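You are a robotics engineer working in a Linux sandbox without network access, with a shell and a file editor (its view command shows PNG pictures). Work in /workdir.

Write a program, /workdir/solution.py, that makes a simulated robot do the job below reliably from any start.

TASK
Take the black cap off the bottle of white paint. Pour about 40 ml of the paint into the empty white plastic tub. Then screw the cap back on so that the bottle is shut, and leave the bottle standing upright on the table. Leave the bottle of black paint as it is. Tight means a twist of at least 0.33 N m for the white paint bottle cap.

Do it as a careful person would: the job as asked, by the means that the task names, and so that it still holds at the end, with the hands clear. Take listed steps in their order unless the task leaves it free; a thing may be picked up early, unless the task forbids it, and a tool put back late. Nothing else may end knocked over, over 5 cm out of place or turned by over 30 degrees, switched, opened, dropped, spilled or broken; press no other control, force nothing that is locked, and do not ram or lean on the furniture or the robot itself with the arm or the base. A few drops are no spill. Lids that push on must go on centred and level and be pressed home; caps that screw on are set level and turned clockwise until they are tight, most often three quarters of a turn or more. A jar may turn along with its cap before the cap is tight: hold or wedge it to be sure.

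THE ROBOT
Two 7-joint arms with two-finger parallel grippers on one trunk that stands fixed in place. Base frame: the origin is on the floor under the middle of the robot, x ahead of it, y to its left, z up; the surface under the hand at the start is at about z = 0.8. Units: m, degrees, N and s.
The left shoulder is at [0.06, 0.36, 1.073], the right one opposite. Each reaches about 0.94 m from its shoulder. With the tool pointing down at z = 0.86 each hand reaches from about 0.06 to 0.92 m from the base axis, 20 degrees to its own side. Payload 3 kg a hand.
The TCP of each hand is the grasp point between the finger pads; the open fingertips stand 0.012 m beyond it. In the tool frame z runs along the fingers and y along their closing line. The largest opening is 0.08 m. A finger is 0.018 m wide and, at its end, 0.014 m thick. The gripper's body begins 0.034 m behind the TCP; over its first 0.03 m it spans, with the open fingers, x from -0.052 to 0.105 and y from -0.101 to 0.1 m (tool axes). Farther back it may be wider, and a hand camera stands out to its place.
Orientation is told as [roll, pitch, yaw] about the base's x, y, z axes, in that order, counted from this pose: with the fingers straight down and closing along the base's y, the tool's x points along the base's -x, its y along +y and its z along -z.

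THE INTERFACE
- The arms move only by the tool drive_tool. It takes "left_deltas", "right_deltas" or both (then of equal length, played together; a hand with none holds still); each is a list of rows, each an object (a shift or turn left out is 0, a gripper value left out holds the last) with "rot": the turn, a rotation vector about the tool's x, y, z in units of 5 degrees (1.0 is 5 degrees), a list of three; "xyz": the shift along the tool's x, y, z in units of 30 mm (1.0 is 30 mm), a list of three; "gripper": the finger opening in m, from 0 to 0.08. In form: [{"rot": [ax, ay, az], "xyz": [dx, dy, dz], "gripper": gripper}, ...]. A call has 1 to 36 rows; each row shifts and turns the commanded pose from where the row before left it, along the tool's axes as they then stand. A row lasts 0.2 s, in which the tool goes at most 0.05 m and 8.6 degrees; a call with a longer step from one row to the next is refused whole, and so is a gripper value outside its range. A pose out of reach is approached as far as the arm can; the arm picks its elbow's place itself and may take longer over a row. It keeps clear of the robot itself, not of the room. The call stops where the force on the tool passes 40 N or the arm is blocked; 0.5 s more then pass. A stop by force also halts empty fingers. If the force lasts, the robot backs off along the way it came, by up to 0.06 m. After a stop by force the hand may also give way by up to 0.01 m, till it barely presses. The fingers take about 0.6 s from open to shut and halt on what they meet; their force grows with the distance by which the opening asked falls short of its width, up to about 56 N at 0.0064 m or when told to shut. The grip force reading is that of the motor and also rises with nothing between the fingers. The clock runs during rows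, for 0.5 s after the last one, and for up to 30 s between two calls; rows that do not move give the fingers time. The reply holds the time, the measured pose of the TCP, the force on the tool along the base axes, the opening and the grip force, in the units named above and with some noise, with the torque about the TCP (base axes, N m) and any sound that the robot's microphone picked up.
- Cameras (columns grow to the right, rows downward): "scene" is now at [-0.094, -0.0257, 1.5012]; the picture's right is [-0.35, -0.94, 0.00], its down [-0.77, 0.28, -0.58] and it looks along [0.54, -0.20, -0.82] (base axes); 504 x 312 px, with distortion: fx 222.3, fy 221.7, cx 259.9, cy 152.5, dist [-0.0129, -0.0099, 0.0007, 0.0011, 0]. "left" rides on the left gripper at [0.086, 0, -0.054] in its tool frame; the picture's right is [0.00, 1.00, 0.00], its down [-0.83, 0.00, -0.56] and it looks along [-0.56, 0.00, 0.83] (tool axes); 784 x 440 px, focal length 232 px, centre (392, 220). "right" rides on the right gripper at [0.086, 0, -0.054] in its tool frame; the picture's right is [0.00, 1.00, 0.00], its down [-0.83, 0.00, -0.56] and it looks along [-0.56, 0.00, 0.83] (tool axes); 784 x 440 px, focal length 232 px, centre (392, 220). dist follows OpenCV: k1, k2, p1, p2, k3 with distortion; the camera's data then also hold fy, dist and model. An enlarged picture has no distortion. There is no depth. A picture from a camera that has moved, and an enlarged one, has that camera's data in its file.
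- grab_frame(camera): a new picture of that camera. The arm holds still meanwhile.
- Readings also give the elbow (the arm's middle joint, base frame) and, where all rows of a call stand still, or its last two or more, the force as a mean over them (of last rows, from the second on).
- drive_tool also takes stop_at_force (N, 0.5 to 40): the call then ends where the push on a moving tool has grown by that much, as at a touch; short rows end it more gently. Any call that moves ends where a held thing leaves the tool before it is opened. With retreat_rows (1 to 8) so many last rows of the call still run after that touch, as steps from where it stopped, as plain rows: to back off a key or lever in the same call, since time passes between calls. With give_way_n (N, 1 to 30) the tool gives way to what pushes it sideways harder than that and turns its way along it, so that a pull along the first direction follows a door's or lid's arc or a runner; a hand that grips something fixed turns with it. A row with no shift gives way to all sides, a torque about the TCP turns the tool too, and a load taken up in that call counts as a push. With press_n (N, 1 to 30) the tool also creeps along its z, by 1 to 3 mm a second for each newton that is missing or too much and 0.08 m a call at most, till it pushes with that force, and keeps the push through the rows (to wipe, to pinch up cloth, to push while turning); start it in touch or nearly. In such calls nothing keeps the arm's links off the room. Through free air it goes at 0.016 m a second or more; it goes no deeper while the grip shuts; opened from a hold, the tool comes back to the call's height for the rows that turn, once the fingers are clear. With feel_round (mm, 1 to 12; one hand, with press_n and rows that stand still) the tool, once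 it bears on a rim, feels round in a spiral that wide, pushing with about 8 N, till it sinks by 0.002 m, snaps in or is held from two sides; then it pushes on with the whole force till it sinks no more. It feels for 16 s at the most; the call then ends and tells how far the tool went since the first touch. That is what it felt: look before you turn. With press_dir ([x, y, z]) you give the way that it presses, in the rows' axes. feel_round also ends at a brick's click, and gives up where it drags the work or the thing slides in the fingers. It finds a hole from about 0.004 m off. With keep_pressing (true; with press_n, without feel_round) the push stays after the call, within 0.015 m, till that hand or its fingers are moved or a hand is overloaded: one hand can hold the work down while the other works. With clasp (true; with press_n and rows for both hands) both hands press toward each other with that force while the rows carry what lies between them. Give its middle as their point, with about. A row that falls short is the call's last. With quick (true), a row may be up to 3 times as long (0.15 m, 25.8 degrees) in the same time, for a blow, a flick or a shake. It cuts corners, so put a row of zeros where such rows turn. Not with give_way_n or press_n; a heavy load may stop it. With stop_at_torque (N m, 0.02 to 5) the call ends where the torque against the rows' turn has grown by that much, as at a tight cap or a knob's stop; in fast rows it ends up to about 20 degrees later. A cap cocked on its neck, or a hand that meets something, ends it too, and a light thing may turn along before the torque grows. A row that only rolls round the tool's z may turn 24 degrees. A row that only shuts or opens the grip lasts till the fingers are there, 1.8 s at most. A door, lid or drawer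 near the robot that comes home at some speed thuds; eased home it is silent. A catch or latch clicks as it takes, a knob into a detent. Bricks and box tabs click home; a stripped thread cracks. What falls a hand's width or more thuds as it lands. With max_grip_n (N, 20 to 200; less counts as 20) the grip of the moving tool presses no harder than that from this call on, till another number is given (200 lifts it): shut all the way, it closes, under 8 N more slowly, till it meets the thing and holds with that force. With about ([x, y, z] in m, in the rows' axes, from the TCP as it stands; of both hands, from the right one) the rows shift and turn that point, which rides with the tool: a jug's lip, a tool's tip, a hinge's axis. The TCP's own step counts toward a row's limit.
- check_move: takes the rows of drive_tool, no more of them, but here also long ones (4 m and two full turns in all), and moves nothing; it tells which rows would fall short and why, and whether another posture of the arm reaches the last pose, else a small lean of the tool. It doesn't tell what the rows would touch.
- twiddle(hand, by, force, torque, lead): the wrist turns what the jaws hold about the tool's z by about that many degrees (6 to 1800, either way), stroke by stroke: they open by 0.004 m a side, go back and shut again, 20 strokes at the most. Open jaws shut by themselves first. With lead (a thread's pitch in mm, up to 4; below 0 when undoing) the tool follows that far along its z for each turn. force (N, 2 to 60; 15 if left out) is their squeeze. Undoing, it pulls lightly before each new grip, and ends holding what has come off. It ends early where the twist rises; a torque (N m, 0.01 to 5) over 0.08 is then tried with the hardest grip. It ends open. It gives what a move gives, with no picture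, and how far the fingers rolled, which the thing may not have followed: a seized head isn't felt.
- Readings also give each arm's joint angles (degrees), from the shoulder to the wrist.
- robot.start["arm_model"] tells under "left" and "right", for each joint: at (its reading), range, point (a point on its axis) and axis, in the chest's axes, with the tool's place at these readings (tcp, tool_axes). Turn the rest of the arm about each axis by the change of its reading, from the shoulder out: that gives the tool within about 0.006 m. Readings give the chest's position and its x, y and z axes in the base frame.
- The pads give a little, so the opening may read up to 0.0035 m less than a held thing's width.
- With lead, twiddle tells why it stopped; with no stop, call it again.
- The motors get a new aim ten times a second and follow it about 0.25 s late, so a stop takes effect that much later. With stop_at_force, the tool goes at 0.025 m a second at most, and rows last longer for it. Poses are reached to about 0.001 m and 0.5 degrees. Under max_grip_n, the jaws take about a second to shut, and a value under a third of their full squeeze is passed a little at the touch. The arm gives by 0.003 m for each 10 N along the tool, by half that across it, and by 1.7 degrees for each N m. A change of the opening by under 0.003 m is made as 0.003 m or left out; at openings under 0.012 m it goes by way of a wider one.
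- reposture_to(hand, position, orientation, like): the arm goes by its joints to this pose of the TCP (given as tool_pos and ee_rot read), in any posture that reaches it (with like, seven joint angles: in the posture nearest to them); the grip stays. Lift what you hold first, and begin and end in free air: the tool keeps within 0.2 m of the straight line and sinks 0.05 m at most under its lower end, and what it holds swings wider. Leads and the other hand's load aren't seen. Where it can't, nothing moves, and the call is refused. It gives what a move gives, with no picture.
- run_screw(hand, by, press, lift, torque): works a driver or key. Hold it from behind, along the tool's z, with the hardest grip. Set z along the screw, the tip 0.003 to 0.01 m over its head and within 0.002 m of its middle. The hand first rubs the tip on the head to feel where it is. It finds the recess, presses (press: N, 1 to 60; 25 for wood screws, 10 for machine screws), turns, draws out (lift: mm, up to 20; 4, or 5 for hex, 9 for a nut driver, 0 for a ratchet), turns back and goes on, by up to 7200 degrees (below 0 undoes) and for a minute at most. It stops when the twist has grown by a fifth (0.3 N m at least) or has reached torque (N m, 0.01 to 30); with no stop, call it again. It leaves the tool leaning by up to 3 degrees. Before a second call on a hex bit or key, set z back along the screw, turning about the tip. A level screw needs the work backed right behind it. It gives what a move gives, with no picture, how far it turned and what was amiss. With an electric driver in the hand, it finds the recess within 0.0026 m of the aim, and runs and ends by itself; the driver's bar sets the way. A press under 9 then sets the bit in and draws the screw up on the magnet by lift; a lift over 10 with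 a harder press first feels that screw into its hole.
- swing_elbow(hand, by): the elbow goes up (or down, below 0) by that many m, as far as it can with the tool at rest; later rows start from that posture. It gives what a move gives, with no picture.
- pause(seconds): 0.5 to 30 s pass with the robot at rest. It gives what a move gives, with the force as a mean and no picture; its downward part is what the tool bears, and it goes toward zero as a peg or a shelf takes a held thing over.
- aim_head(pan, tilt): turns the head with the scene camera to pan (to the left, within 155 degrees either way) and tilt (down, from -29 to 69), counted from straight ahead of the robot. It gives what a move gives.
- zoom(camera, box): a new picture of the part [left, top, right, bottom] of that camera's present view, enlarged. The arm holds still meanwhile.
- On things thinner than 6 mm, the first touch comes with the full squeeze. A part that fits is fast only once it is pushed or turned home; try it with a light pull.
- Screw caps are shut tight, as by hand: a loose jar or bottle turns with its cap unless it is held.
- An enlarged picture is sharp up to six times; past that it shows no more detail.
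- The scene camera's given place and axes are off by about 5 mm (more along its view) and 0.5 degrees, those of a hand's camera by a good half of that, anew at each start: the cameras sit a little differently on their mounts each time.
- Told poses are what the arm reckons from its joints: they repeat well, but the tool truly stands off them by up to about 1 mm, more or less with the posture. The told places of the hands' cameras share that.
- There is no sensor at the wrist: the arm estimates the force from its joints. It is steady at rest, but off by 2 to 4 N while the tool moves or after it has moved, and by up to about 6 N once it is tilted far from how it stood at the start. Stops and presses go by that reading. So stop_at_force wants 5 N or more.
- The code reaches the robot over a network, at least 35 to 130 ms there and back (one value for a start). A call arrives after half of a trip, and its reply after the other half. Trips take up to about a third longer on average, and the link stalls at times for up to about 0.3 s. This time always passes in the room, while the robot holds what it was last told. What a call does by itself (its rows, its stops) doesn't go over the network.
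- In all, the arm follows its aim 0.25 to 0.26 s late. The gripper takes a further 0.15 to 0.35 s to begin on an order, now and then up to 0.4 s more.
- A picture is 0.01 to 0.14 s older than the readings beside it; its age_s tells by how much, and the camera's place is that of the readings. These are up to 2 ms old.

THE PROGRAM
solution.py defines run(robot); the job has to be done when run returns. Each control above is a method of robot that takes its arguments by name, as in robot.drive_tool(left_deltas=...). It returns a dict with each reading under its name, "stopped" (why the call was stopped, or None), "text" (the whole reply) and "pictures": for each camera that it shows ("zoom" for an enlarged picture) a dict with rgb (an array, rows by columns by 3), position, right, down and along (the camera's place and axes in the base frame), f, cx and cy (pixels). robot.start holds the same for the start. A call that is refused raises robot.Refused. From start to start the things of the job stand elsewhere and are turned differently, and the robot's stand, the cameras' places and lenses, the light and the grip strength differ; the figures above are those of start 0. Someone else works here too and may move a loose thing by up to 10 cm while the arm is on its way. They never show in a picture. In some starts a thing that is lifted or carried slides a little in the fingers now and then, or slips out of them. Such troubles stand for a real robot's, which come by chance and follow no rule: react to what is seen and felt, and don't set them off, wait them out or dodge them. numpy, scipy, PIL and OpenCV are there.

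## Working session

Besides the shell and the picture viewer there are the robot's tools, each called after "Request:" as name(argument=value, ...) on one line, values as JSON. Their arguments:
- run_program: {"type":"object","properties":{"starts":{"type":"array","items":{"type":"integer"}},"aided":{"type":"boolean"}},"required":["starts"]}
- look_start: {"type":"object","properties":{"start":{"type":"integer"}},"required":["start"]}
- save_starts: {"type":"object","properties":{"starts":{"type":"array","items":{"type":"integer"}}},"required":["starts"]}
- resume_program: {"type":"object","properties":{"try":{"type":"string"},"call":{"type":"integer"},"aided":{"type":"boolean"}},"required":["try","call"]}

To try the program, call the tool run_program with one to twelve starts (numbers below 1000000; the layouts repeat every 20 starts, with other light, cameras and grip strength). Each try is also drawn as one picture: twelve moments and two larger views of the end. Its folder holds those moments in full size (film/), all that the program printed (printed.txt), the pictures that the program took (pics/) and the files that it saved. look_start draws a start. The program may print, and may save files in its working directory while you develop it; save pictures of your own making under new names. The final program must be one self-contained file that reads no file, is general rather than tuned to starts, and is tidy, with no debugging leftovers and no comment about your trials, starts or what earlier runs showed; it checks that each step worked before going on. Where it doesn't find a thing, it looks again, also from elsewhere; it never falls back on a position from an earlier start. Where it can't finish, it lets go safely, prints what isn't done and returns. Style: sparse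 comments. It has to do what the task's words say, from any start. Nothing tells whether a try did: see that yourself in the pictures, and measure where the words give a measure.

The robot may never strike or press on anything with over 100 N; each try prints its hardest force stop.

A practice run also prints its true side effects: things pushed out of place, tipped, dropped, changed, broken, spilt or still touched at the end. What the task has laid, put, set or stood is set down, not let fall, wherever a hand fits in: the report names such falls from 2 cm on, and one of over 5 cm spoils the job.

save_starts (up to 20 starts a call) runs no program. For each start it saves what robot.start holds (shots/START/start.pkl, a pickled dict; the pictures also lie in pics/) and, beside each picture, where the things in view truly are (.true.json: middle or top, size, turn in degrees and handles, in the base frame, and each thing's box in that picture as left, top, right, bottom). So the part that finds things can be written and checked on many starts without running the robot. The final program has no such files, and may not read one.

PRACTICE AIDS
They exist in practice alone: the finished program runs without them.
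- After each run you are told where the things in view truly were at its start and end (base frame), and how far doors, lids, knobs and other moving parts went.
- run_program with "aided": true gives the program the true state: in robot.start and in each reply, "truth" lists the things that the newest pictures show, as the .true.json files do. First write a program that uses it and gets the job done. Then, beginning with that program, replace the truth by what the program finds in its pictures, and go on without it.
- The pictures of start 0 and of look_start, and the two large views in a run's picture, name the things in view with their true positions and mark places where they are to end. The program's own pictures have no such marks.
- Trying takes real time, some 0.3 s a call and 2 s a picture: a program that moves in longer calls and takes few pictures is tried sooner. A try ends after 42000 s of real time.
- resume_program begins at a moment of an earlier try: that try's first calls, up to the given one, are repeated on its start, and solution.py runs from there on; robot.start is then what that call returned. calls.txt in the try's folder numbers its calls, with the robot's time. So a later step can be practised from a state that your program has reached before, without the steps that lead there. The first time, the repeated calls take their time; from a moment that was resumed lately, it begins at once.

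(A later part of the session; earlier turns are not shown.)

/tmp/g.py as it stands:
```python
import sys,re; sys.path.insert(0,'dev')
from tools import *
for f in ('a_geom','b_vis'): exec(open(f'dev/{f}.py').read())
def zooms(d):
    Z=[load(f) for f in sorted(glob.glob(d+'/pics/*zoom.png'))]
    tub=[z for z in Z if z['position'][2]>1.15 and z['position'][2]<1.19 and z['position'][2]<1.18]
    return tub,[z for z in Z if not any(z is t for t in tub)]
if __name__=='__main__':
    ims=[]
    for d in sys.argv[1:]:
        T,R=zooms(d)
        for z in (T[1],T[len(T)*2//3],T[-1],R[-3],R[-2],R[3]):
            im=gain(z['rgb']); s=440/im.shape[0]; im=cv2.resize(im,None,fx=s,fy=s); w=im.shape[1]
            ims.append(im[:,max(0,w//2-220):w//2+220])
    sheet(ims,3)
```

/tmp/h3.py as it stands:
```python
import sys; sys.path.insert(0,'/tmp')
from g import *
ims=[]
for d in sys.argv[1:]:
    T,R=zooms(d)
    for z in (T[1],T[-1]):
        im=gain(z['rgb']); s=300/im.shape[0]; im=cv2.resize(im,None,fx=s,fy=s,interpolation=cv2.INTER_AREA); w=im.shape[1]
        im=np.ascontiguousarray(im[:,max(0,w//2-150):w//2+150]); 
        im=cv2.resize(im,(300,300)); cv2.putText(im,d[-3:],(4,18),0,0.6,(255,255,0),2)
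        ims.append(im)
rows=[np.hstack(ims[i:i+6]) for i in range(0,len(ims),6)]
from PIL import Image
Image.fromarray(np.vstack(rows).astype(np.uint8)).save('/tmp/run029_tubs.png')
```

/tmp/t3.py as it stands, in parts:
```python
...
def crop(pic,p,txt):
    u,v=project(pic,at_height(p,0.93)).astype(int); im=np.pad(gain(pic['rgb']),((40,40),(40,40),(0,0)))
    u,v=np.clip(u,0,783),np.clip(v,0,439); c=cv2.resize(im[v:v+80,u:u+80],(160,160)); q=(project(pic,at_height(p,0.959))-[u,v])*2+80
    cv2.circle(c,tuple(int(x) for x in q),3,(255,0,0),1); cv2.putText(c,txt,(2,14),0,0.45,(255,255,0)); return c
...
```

Request:
run_program(starts=[320,321,322,323,325,329,331,339,326,327,335,337])

```text
start 320: the program ran to its end; ended at 298 s after 210 calls; force stops 0; side effects: none; picture: runs/032_start320/film.png
truly, at the start (base frame, m): white paint bottle middle [0.521, 0.023, 0.878], turned -103.0 degrees; used mixing tub middle [0.668, -0.184, 0.854], turned 22.0 degrees; black paint bottle middle [0.579, -0.338, 0.878], turned 132.0 degrees; black paint bottle cap middle [0.579, -0.338, 0.951], turned 132.0 degrees; white paint bottle cap middle [0.521, 0.023, 0.951], turned -103.0 degrees; foam brush middle [0.725, 0.124, 0.809], turned -130.0 degrees; empty paper cup middle [0.69, 0.4, 0.839], turned -90.0 degrees; foam brush head middle [0.785, 0.194, 0.811]; upturned paper cup middle [0.822, 0.064, 0.839], turned 87.0 degrees
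truly, at the end (base frame, m): white paint bottle middle [0.521, 0.023, 0.878], turned -106.0 degrees; used mixing tub middle [0.668, -0.184, 0.854], turned 22.0 degrees; black paint bottle middle [0.579, -0.338, 0.878], turned 132.0 degrees; white paint bottle cap middle [0.521, 0.023, 0.951], turned -74.0 degrees; black paint bottle cap middle [0.579, -0.338, 0.951], turned 132.0 degrees; foam brush middle [0.725, 0.124, 0.809], turned -130.0 degrees; upturned paper cup middle [0.822, 0.064, 0.839], turned 87.0 degrees
Poured about 38 ml.

start 321: the program ran to its end; ended at 303 s after 223 calls; force stops 0; side effects: none; picture: runs/032_start321/film.png
truly, at the start (base frame, m): white paint bottle middle [0.489, 0.005, 0.878], turned 114.0 degrees; used mixing tub middle [0.731, -0.328, 0.854], turned -84.0 degrees; black paint bottle middle [0.453, -0.538, 0.878], turned -39.0 degrees; white paint bottle cap middle [0.489, 0.005, 0.951], turned 114.0 degrees; black paint bottle cap middle [0.453, -0.538, 0.951], turned -39.0 degrees; foam brush middle [0.725, 0.074, 0.809], turned -130.0 degrees; foam brush head middle [0.785, 0.144, 0.811]; upturned paper cup middle [0.822, 0.014, 0.839], turned 87.0 degrees; empty paper cup middle [0.69, 0.35, 0.839], turned -90.0 degrees; empty paper cup middle [0.705, 0.45, 0.839], turned -20.0 degrees; empty paper cup middle [0.815, 0.41, 0.839], turned 50.0 degrees
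truly, at the end (base frame, m): white paint bottle middle [0.489, 0.005, 0.878], turned 108.0 degrees; used mixing tub middle [0.731, -0.328, 0.854], turned -84.0 degrees; black paint bottle middle [0.453, -0.538, 0.878], turned -39.0 degrees; white paint bottle cap middle [0.489, 0.005, 0.952], turned 134.0 degrees; black paint bottle cap middle [0.453, -0.538, 0.951], turned -39.0 degrees; foam brush middle [0.725, 0.074, 0.809], turned -130.0 degrees
Poured about 45 ml.

start 322: the program ran to its end; ended at 307 s after 218 calls; force stops 0; side effects: none; picture: runs/032_start322/film.png
truly, at the start (base frame, m): white paint bottle middle [0.473, 0.059, 0.878], turned -21.0 degrees; used mixing tub middle [0.496, -0.091, 0.854], turned 36.0 degrees; black paint bottle middle [0.626, -0.29, 0.878], turned -166.0 degrees; black paint bottle cap middle [0.626, -0.29, 0.951], turned -166.0 degrees; white paint bottle cap middle [0.473, 0.059, 0.951], turned -21.0 degrees; empty paper cup middle [0.69, 0.4, 0.839], turned -90.0 degrees
truly, at the end (base frame, m): white paint bottle middle [0.473, 0.061, 0.878], turned -16.0 degrees; used mixing tub middle [0.496, -0.091, 0.854], turned 36.0 degrees; black paint bottle middle [0.626, -0.29, 0.878], turned -166.0 degrees; white paint bottle cap middle [0.473, 0.061, 0.951], turned 5.0 degrees; black paint bottle cap middle [0.626, -0.29, 0.951], turned -166.0 degrees; foam brush middle [0.725, 0.124, 0.809], turned -130.0 degrees
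Poured about 40 ml.

start 323: the program ran to its end; ended at 308 s after 216 calls; force stops 0; side effects: none; picture: runs/032_start323/film.png
truly, at the start (base frame, m): white paint bottle middle [0.57, 0.134, 0.878], turned 5.0 degrees; used mixing tub middle [0.541, -0.166, 0.854], turned -50.0 degrees; black paint bottle middle [0.467, -0.414, 0.878], turned -164.0 degrees; white paint bottle cap middle [0.57, 0.134, 0.951], turned 5.0 degrees; black paint bottle cap middle [0.467, -0.414, 0.951], turned -164.0 degrees; empty paper cup middle [0.74, 0.4, 0.839], turned -90.0 degrees; empty paper cup middle [0.755, 0.5, 0.839], turned -20.0 degrees
truly, at the end (base frame, m): white paint bottle middle [0.571, 0.133, 0.878], turned 3.0 degrees; used mixing tub middle [0.541, -0.166, 0.854], turned -50.0 degrees; black paint bottle middle [0.467, -0.414, 0.878], turned -164.0 degrees; white paint bottle cap middle [0.571, 0.133, 0.951], turned 33.0 degrees; black paint bottle cap middle [0.467, -0.414, 0.951], turned -164.0 degrees; foam brush middle [0.775, 0.124, 0.809], turned -130.0 degrees; foam brush head middle [0.835, 0.194, 0.811]; upturned paper cup middle [0.872, 0.064, 0.839], turned 87.0 degrees; empty paper cup middle [0.74, 0.4, 0.839], turned -90.0 degrees
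Poured about 42 ml.

start 325: the program ran to its end; ended at 280 s after 207 calls; force stops 0; side effects: none; picture: runs/032_start325/film.png
truly, at the start (base frame, m): white paint bottle middle [0.537, 0.088, 0.878], turned -44.0 degrees; used mixing tub middle [0.565, -0.225, 0.854], turned 122.0 degrees; black paint bottle middle [0.631, -0.713, 0.878], turned 34.0 degrees; white paint bottle cap middle [0.537, 0.088, 0.951], turned -44.0 degrees; empty paper cup middle [0.69, 0.3, 0.839], turned -90.0 degrees; empty paper cup middle [0.705, 0.4, 0.839], turned -20.0 degrees
truly, at the end (base frame, m): white paint bottle middle [0.536, 0.087, 0.878], turned -46.0 degrees; used mixing tub middle [0.565, -0.225, 0.854], turned 122.0 degrees; black paint bottle middle [0.631, -0.713, 0.878], turned 34.0 degrees; white paint bottle cap middle [0.536, 0.087, 0.951], turned -17.0 degrees; black paint bottle cap middle [0.631, -0.713, 0.951], turned 34.0 degrees; foam brush middle [0.725, 0.024, 0.809], turned -130.0 degrees; empty paper cup middle [0.69, 0.3, 0.839], turned -90.0 degrees; foam brush head middle [0.785, 0.094, 0.811]; upturned paper cup middle [0.822, -0.036, 0.839], turned 87.0 degrees
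Poured about 40 ml.

start 329: the program ran to its end; ended at 289 s after 200 calls; force stops 0; side effects: none; picture: runs/032_start329/film.png
truly, at the start (base frame, m): white paint bottle middle [0.452, -0.117, 0.878], turned -45.0 degrees; used mixing tub middle [0.542, -0.315, 0.854], turned -172.0 degrees; black paint bottle middle [0.562, -0.676, 0.878], turned 14.0 degrees; white paint bottle cap middle [0.452, -0.117, 0.951], turned -45.0 degrees; foam brush middle [0.675, 0.024, 0.809], turned -130.0 degrees; black paint bottle cap middle [0.562, -0.676, 0.951], turned 14.0 degrees; upturned paper cup middle [0.772, -0.036, 0.839], turned 87.0 degrees; foam brush head middle [0.735, 0.094, 0.811]
truly, at the end (base frame, m): white paint bottle middle [0.452, -0.113, 0.878], turned -45.0 degrees; used mixing tub middle [0.542, -0.315, 0.854], turned -172.0 degrees; black paint bottle middle [0.562, -0.676, 0.878], turned 14.0 degrees; white paint bottle cap middle [0.452, -0.113, 0.951], turned -18.0 degrees; black paint bottle cap middle [0.562, -0.676, 0.951], turned 14.0 degrees; foam brush middle [0.675, 0.024, 0.809], turned -130.0 degrees
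Poured about 39 ml.

start 331: the program ran to its end; ended at 283 s after 206 calls; force stops 0; side effects: none; picture: runs/032_start331/film.png
truly, at the start (base frame, m): white paint bottle middle [0.448, 0.015, 0.878], turned -176.0 degrees; used mixing tub middle [0.533, -0.326, 0.854], turned 40.0 degrees; black paint bottle middle [0.527, -0.546, 0.878], turned 87.0 degrees; white paint bottle cap middle [0.448, 0.015, 0.951], turned -176.0 degrees; black paint bottle cap middle [0.527, -0.546, 0.951], turned 87.0 degrees; empty paper cup middle [0.64, 0.3, 0.839], turned -90.0 degrees
truly, at the end (base frame, m): white paint bottle middle [0.449, 0.014, 0.878], turned -170.0 degrees; used mixing tub middle [0.533, -0.326, 0.854], turned 40.0 degrees; black paint bottle middle [0.527, -0.546, 0.878], turned 87.0 degrees; white paint bottle cap middle [0.449, 0.014, 0.951], turned -149.0 degrees; black paint bottle cap middle [0.527, -0.546, 0.951], turned 87.0 degrees; foam brush middle [0.675, 0.024, 0.809], turned -130.0 degrees; upturned paper cup middle [0.772, -0.036, 0.839], turned 87.0 degrees
Poured about 39 ml.

start 339: the program ran to its end; ended at 317 s after 232 calls; force stops 0; side effects: none; picture: runs/032_start339/film.png
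truly, at the start (base frame, m): white paint bottle middle [0.572, 0.244, 0.878], turned -5.0 degrees; used mixing tub middle [0.496, -0.249, 0.854], turned -78.0 degrees; black paint bottle middle [0.603, -0.616, 0.878], turned 55.0 degrees; white paint bottle cap middle [0.572, 0.244, 0.951], turned -5.0 degrees
truly, at the end (base frame, m): white paint bottle middle [0.567, 0.244, 0.878], turned -13.0 degrees; used mixing tub middle [0.496, -0.249, 0.854], turned -78.0 degrees; black paint bottle middle [0.603, -0.616, 0.878], turned 55.0 degrees; white paint bottle cap middle [0.567, 0.244, 0.952], turned 26.0 degrees; black paint bottle cap middle [0.603, -0.616, 0.951], turned 55.0 degrees; empty paper cup middle [0.69, 0.35, 0.839], turned -90.0 degrees; empty paper cup middle [0.705, 0.45, 0.839], turned -20.0 degrees; foam brush middle [0.725, 0.074, 0.809], turned -130.0 degrees; foam brush head middle [0.785, 0.144, 0.811]; empty paper cup middle [0.815, 0.41, 0.839], turned 50.0 degrees
The bottle slipped out of the hand.
Poured about 43 ml.

start 326: the program ran to its end; ended at 299 s after 213 calls; force stops 0; side effects: none; picture: runs/032_start326/film.png
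truly, at the start (base frame, m): white paint bottle middle [0.673, 0.252, 0.878], turned 10.0 degrees; used mixing tub middle [0.557, -0.089, 0.854], turned -28.0 degrees; black paint bottle middle [0.512, -0.294, 0.878], turned 93.0 degrees; black paint bottle cap middle [0.512, -0.294, 0.951], turned 93.0 degrees; white paint bottle cap middle [0.673, 0.252, 0.951], turned 10.0 degrees
truly, at the end (base frame, m): white paint bottle middle [0.671, 0.266, 0.878], turned 12.0 degrees; used mixing tub middle [0.557, -0.089, 0.854], turned -28.0 degrees; black paint bottle middle [0.512, -0.294, 0.878], turned 93.0 degrees; white paint bottle cap middle [0.671, 0.266, 0.951], turned 29.0 degrees; black paint bottle cap middle [0.512, -0.294, 0.951], turned 93.0 degrees; empty paper cup middle [0.74, 0.35, 0.839], turned -90.0 degrees; empty paper cup middle [0.755, 0.45, 0.839], turned -20.0 degrees; foam brush head middle [0.835, 0.144, 0.811]; foam brush middle [0.775, 0.074, 0.809], turned -130.0 degrees; empty paper cup middle [0.865, 0.41, 0.839], turned 50.0 degrees; upturned paper cup middle [0.872, 0.014, 0.839], turned 87.0 degrees
Poured about 40 ml.

start 327: the program ran to its end; ended at 298 s after 219 calls; force stops 0; side effects: none; picture: runs/032_start327/film.png
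truly, at the start (base frame, m): white paint bottle middle [0.602, 0.28, 0.878], turned 139.0 degrees; used mixing tub middle [0.689, -0.152, 0.854], turned -87.0 degrees; black paint bottle middle [0.69, -0.313, 0.878], turned -115.0 degrees; white paint bottle cap middle [0.602, 0.28, 0.951], turned 139.0 degrees; black paint bottle cap middle [0.69, -0.313, 0.951], turned -115.0 degrees
truly, at the end (base frame, m): white paint bottle middle [0.603, 0.281, 0.878], turned 135.0 degrees; used mixing tub middle [0.689, -0.152, 0.854], turned -87.0 degrees; black paint bottle middle [0.69, -0.313, 0.878], turned -115.0 degrees; white paint bottle cap middle [0.603, 0.281, 0.951], turned 158.0 degrees; black paint bottle cap middle [0.69, -0.313, 0.951], turned -115.0 degrees; empty paper cup middle [0.74, 0.35, 0.839], turned -90.0 degrees; empty paper cup middle [0.755, 0.45, 0.839], turned -20.0 degrees; empty paper cup middle [0.865, 0.41, 0.839], turned 50.0 degrees; foam brush head middle [0.835, 0.144, 0.811]; foam brush middle [0.775, 0.074, 0.809], turned -130.0 degrees
Poured about 43 ml.

start 335: the program ran to its end; ended at 291 s after 210 calls; force stops 0; side effects: none; picture: runs/032_start335/film.png
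truly, at the start (base frame, m): white paint bottle middle [0.635, 0.183, 0.878], turned 89.0 degrees; used mixing tub middle [0.614, -0.163, 0.854], turned 12.0 degrees; black paint bottle middle [0.619, -0.339, 0.878], turned -81.0 degrees; black paint bottle cap middle [0.619, -0.339, 0.951], turned -81.0 degrees; white paint bottle cap middle [0.635, 0.183, 0.951], turned 89.0 degrees
truly, at the end (base frame, m): white paint bottle middle [0.636, 0.182, 0.878], turned 83.0 degrees; used mixing tub middle [0.614, -0.163, 0.854], turned 12.0 degrees; black paint bottle middle [0.619, -0.339, 0.878], turned -81.0 degrees; white paint bottle cap middle [0.636, 0.182, 0.951], turned 108.0 degrees; black paint bottle cap middle [0.619, -0.339, 0.951], turned -81.0 degrees; foam brush middle [0.725, 0.124, 0.809], turned -130.0 degrees; foam brush head middle [0.785, 0.194, 0.811]; upturned paper cup middle [0.822, 0.064, 0.839], turned 87.0 degrees; empty paper cup middle [0.69, 0.4, 0.839], turned -90.0 degrees
Poured about 38 ml.

start 337: the program ran to its end; ended at 293 s after 208 calls; force stops 0; side effects: none; picture: runs/032_start337/film.png
truly, at the start (base frame, m): white paint bottle middle [0.367, 0.039, 0.878], turned 78.0 degrees; used mixing tub middle [0.506, -0.158, 0.854], turned -90.0 degrees; black paint bottle middle [0.424, -0.474, 0.878], turned 121.0 degrees; black paint bottle cap middle [0.424, -0.474, 0.951], turned 120.0 degrees; white paint bottle cap middle [0.367, 0.039, 0.951], turned 78.0 degrees; empty paper cup middle [0.64, 0.35, 0.839], turned -90.0 degrees; empty paper cup middle [0.655, 0.45, 0.839], turned -20.0 degrees; empty paper cup middle [0.765, 0.41, 0.839], turned 50.0 degrees; foam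 brush head middle [0.735, 0.144, 0.811]
truly, at the end (base frame, m): white paint bottle middle [0.367, 0.038, 0.878], turned 75.0 degrees; used mixing tub middle [0.506, -0.158, 0.854], turned -90.0 degrees; black paint bottle middle [0.424, -0.474, 0.878], turned 121.0 degrees; white paint bottle cap middle [0.367, 0.038, 0.951], turned 105.0 degrees; black paint bottle cap middle [0.424, -0.474, 0.951], turned 120.0 degrees; upturned paper cup middle [0.79, -0.536, 0.839], turned 89.0 degrees
Poured about 41 ml.
```

```bash
cd /workdir; grep -H . runs/032_start*/printed.txt
```

```text
runs/032_start320/printed.txt:Poured about 38 ml.
runs/032_start321/printed.txt:Poured about 45 ml.
runs/032_start322/printed.txt:Poured about 40 ml.
runs/032_start323/printed.txt:Poured about 42 ml.
runs/032_start325/printed.txt:Poured about 40 ml.
runs/032_start326/printed.txt:Poured about 40 ml.
runs/032_start327/printed.txt:Poured about 43 ml.
runs/032_start329/printed.txt:Poured about 39 ml.
runs/032_start331/printed.txt:Poured about 39 ml.
runs/032_start335/printed.txt:Poured about 38 ml.
runs/032_start337/printed.txt:Poured about 41 ml.
runs/032_start339/printed.txt:The bottle slipped out of the hand.
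runs/032_start339/printed.txt:Poured about 43 ml.
```

```bash
cd /workdir; cmp solution.py runs/032_start320/solution.py && echo same; python3 /tmp/h3.py runs/032_start*; cp /tmp/run029_tubs.png /tmp/run032_tubs.png; python3 - <<'E'
from PIL import Image
import glob
ims=[Image.open(f).convert('RGB') for f in sorted(glob.glob('runs/032_start*/film.png'))]
S=Image.new('RGB',(640*3,398*4))
for i,im in enumerate(ims): S.paste(im.crop((0,602,640,1000)),(640*(i%3),398*(i//3)))
S.save('/tmp/run032_ends.png')
E
grep -h "^tighten" runs/024*/log.txt | cut -c1-130
```

```text
same
tighten (-0.075) -> 1.06 | t 241.8 w 0.0293 0.0484 tle/r [-17   1   0] t1 y-106 cap/l [-1  0  5] t1 y-76 L [ 501.    -0.7 1173.3] 
tighten (0.03) -> 0.64 | t 265.0 w 0.0296 0.0488 tle/r [-17   0  -1] t0 y110 cap/l [1 0 5] t0 y139 L [ 499.3   -0.1 1174.9] yaw -2
tighten (-0.01) -> 1.095 | t 255.1 w 0.0295 0.0487 tle/r [-17  -1   1] t0 y-22 cap/l [1 0 5] t0 y5 L [ 500.2    0.8 1172. ] yaw -2
tighten (0.04) -> 0.83 | t 231.6 w 0.0292 0.05 tle/r [-17  -1   0] t0 y11 cap/l [0 1 6] t0 y28 L [ 502.7    0.6 1173.8] yaw -203 F
tighten (0.125) -> 1.11 | t 254.8 w 0.0293 0.0483 tle/r [-17   0   1] t2 y-47 cap/l [0 0 5] t2 y-24 L [ 500.5    3.1 1172.3] yaw -
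tighten (-0.245) -> 0.815 | t 280.2 w 0.0292 0.0483 tle/r [-18   0   0] t1 y-47 cap/l [-1  0  5] t1 y-16 L [ 499.7   -2.5 1172.5] 
tighten (-0.08) -> 0.955 | t 222.1 w 0.0292 0.0488 tle/r [-17   0   1] t1 y-176 cap/l [1 0 6] t1 y-148 L [ 499.6    1.3 1175.4] ya
tighten (0.085) -> 1.005 | t 241.7 w 0.029 0.0483 tle/r [-18   0   2] t1 y-16 cap/l [0 0 6] t1 y21 L [ 500.4    1.9 1175.1] yaw -2
```

View /tmp/run032_tubs.png

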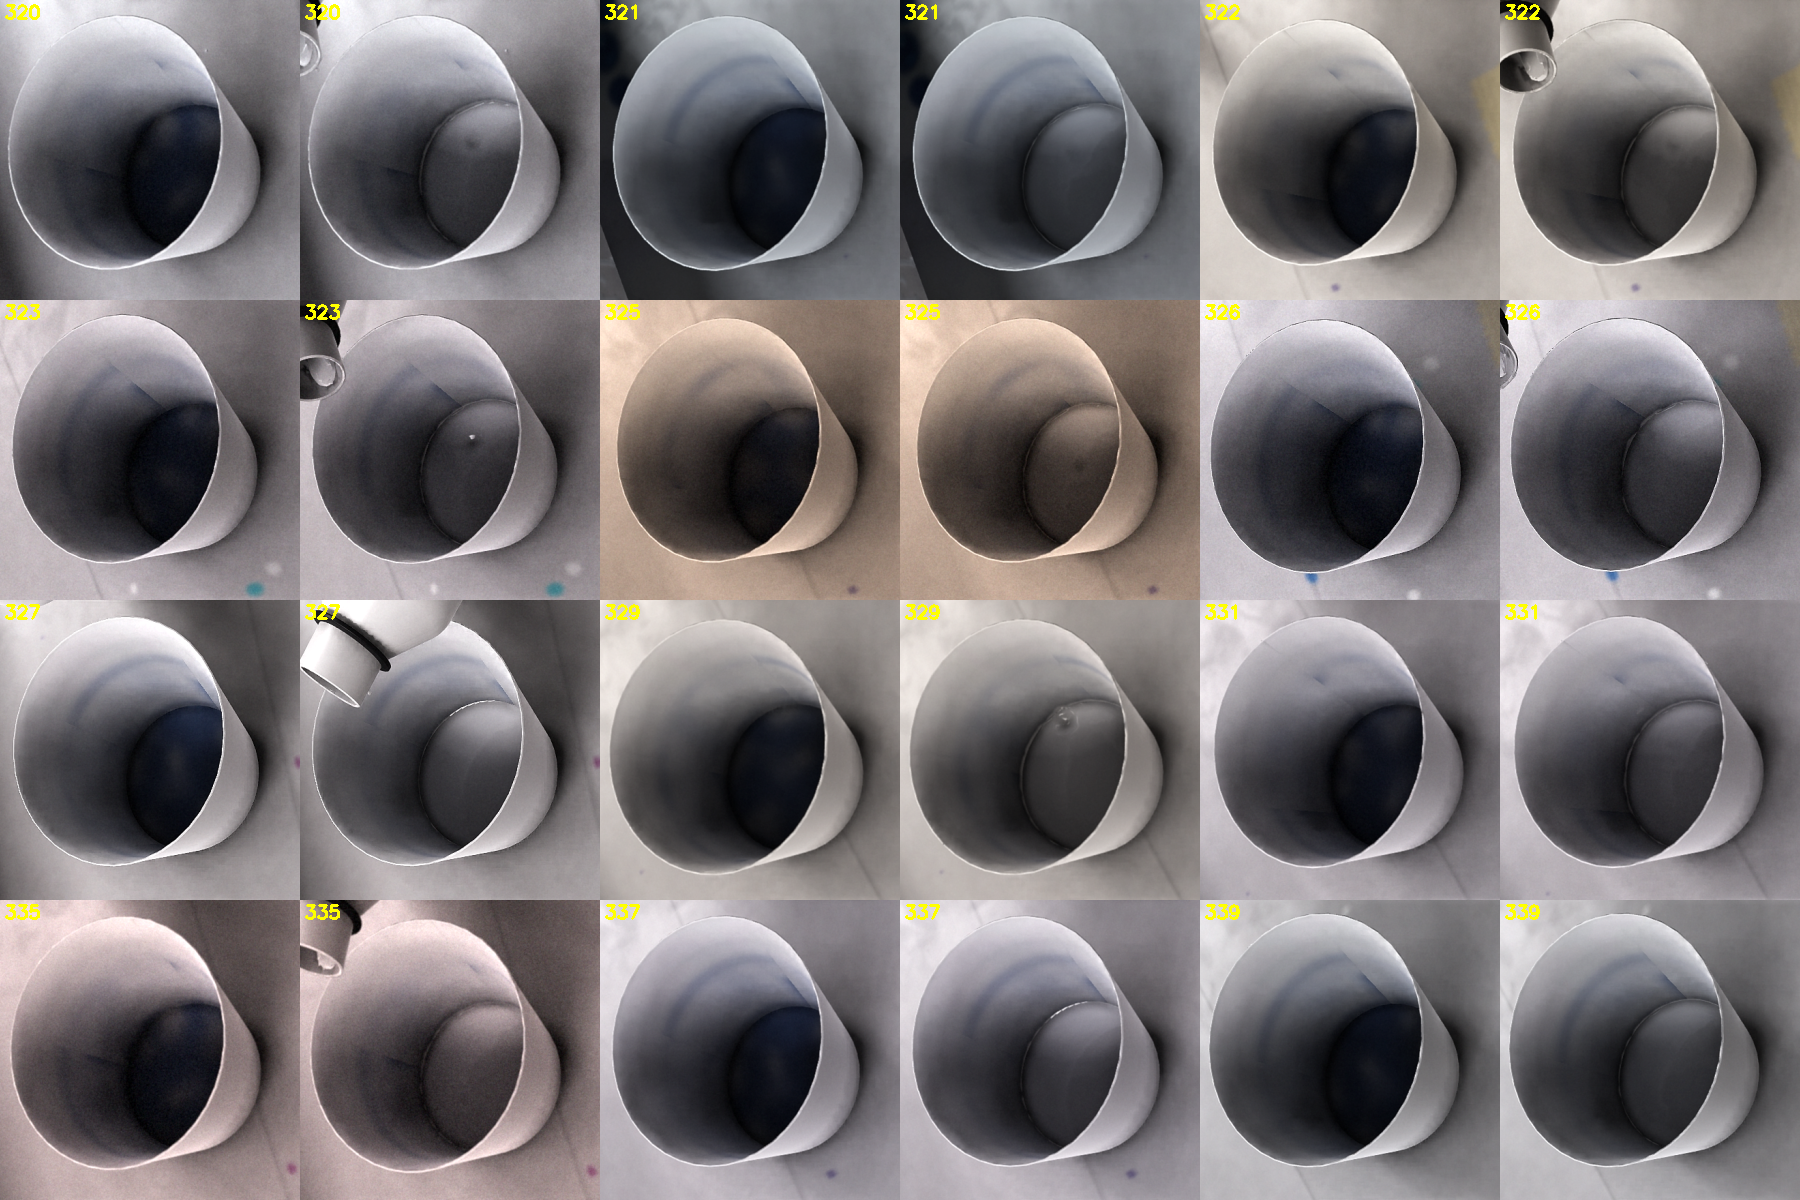

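View /tmp/run032_ends.png

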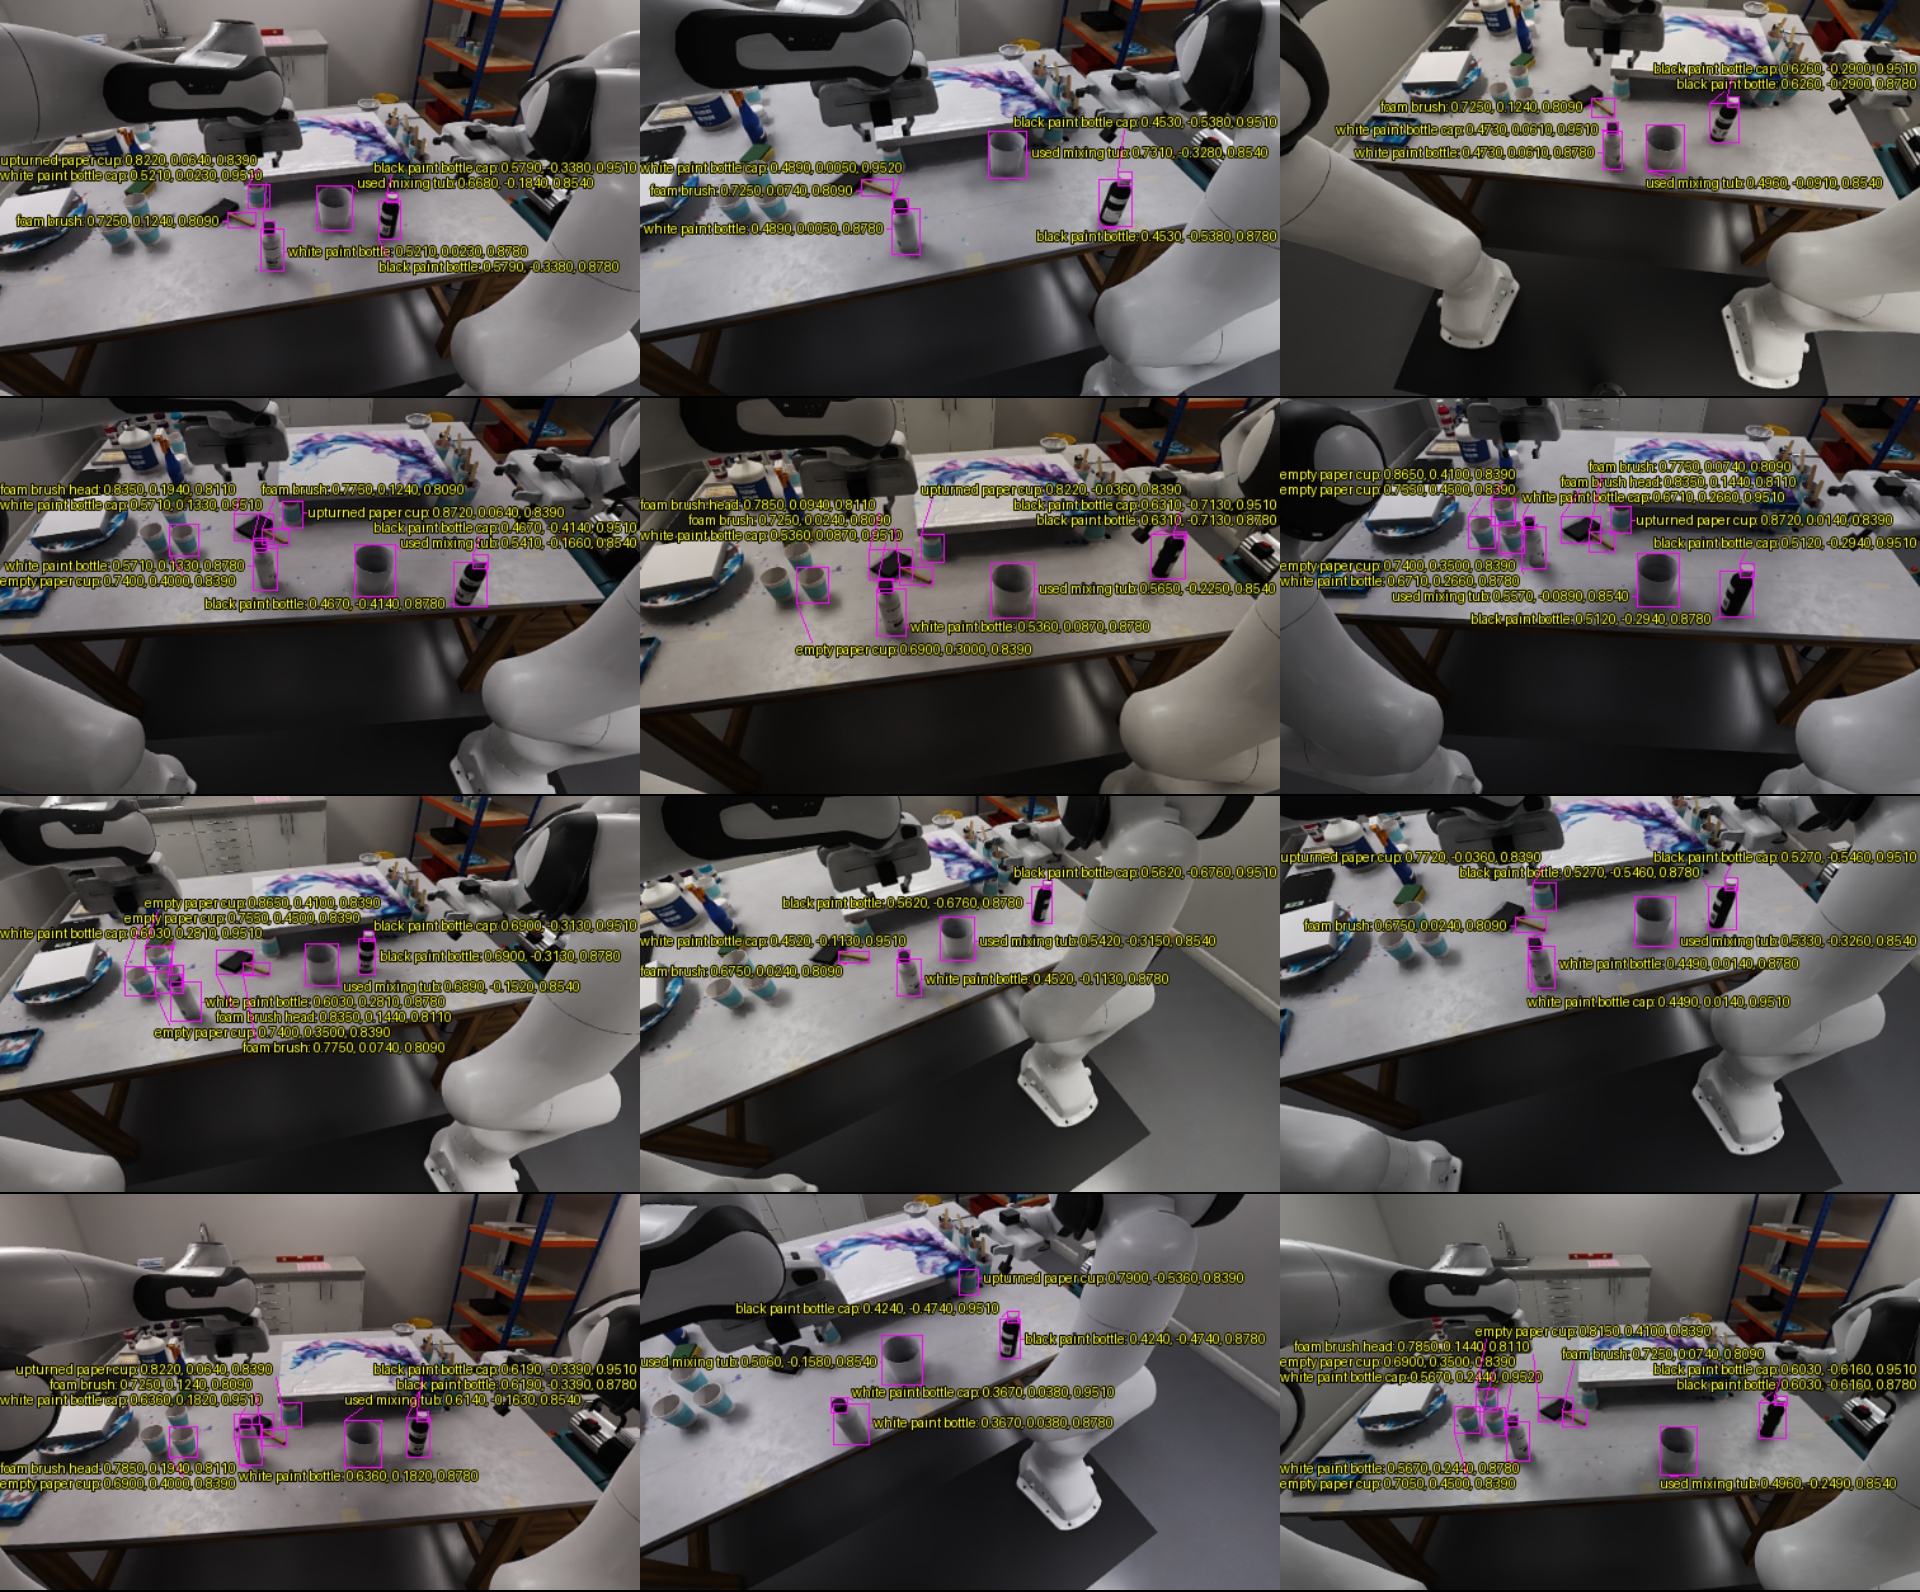

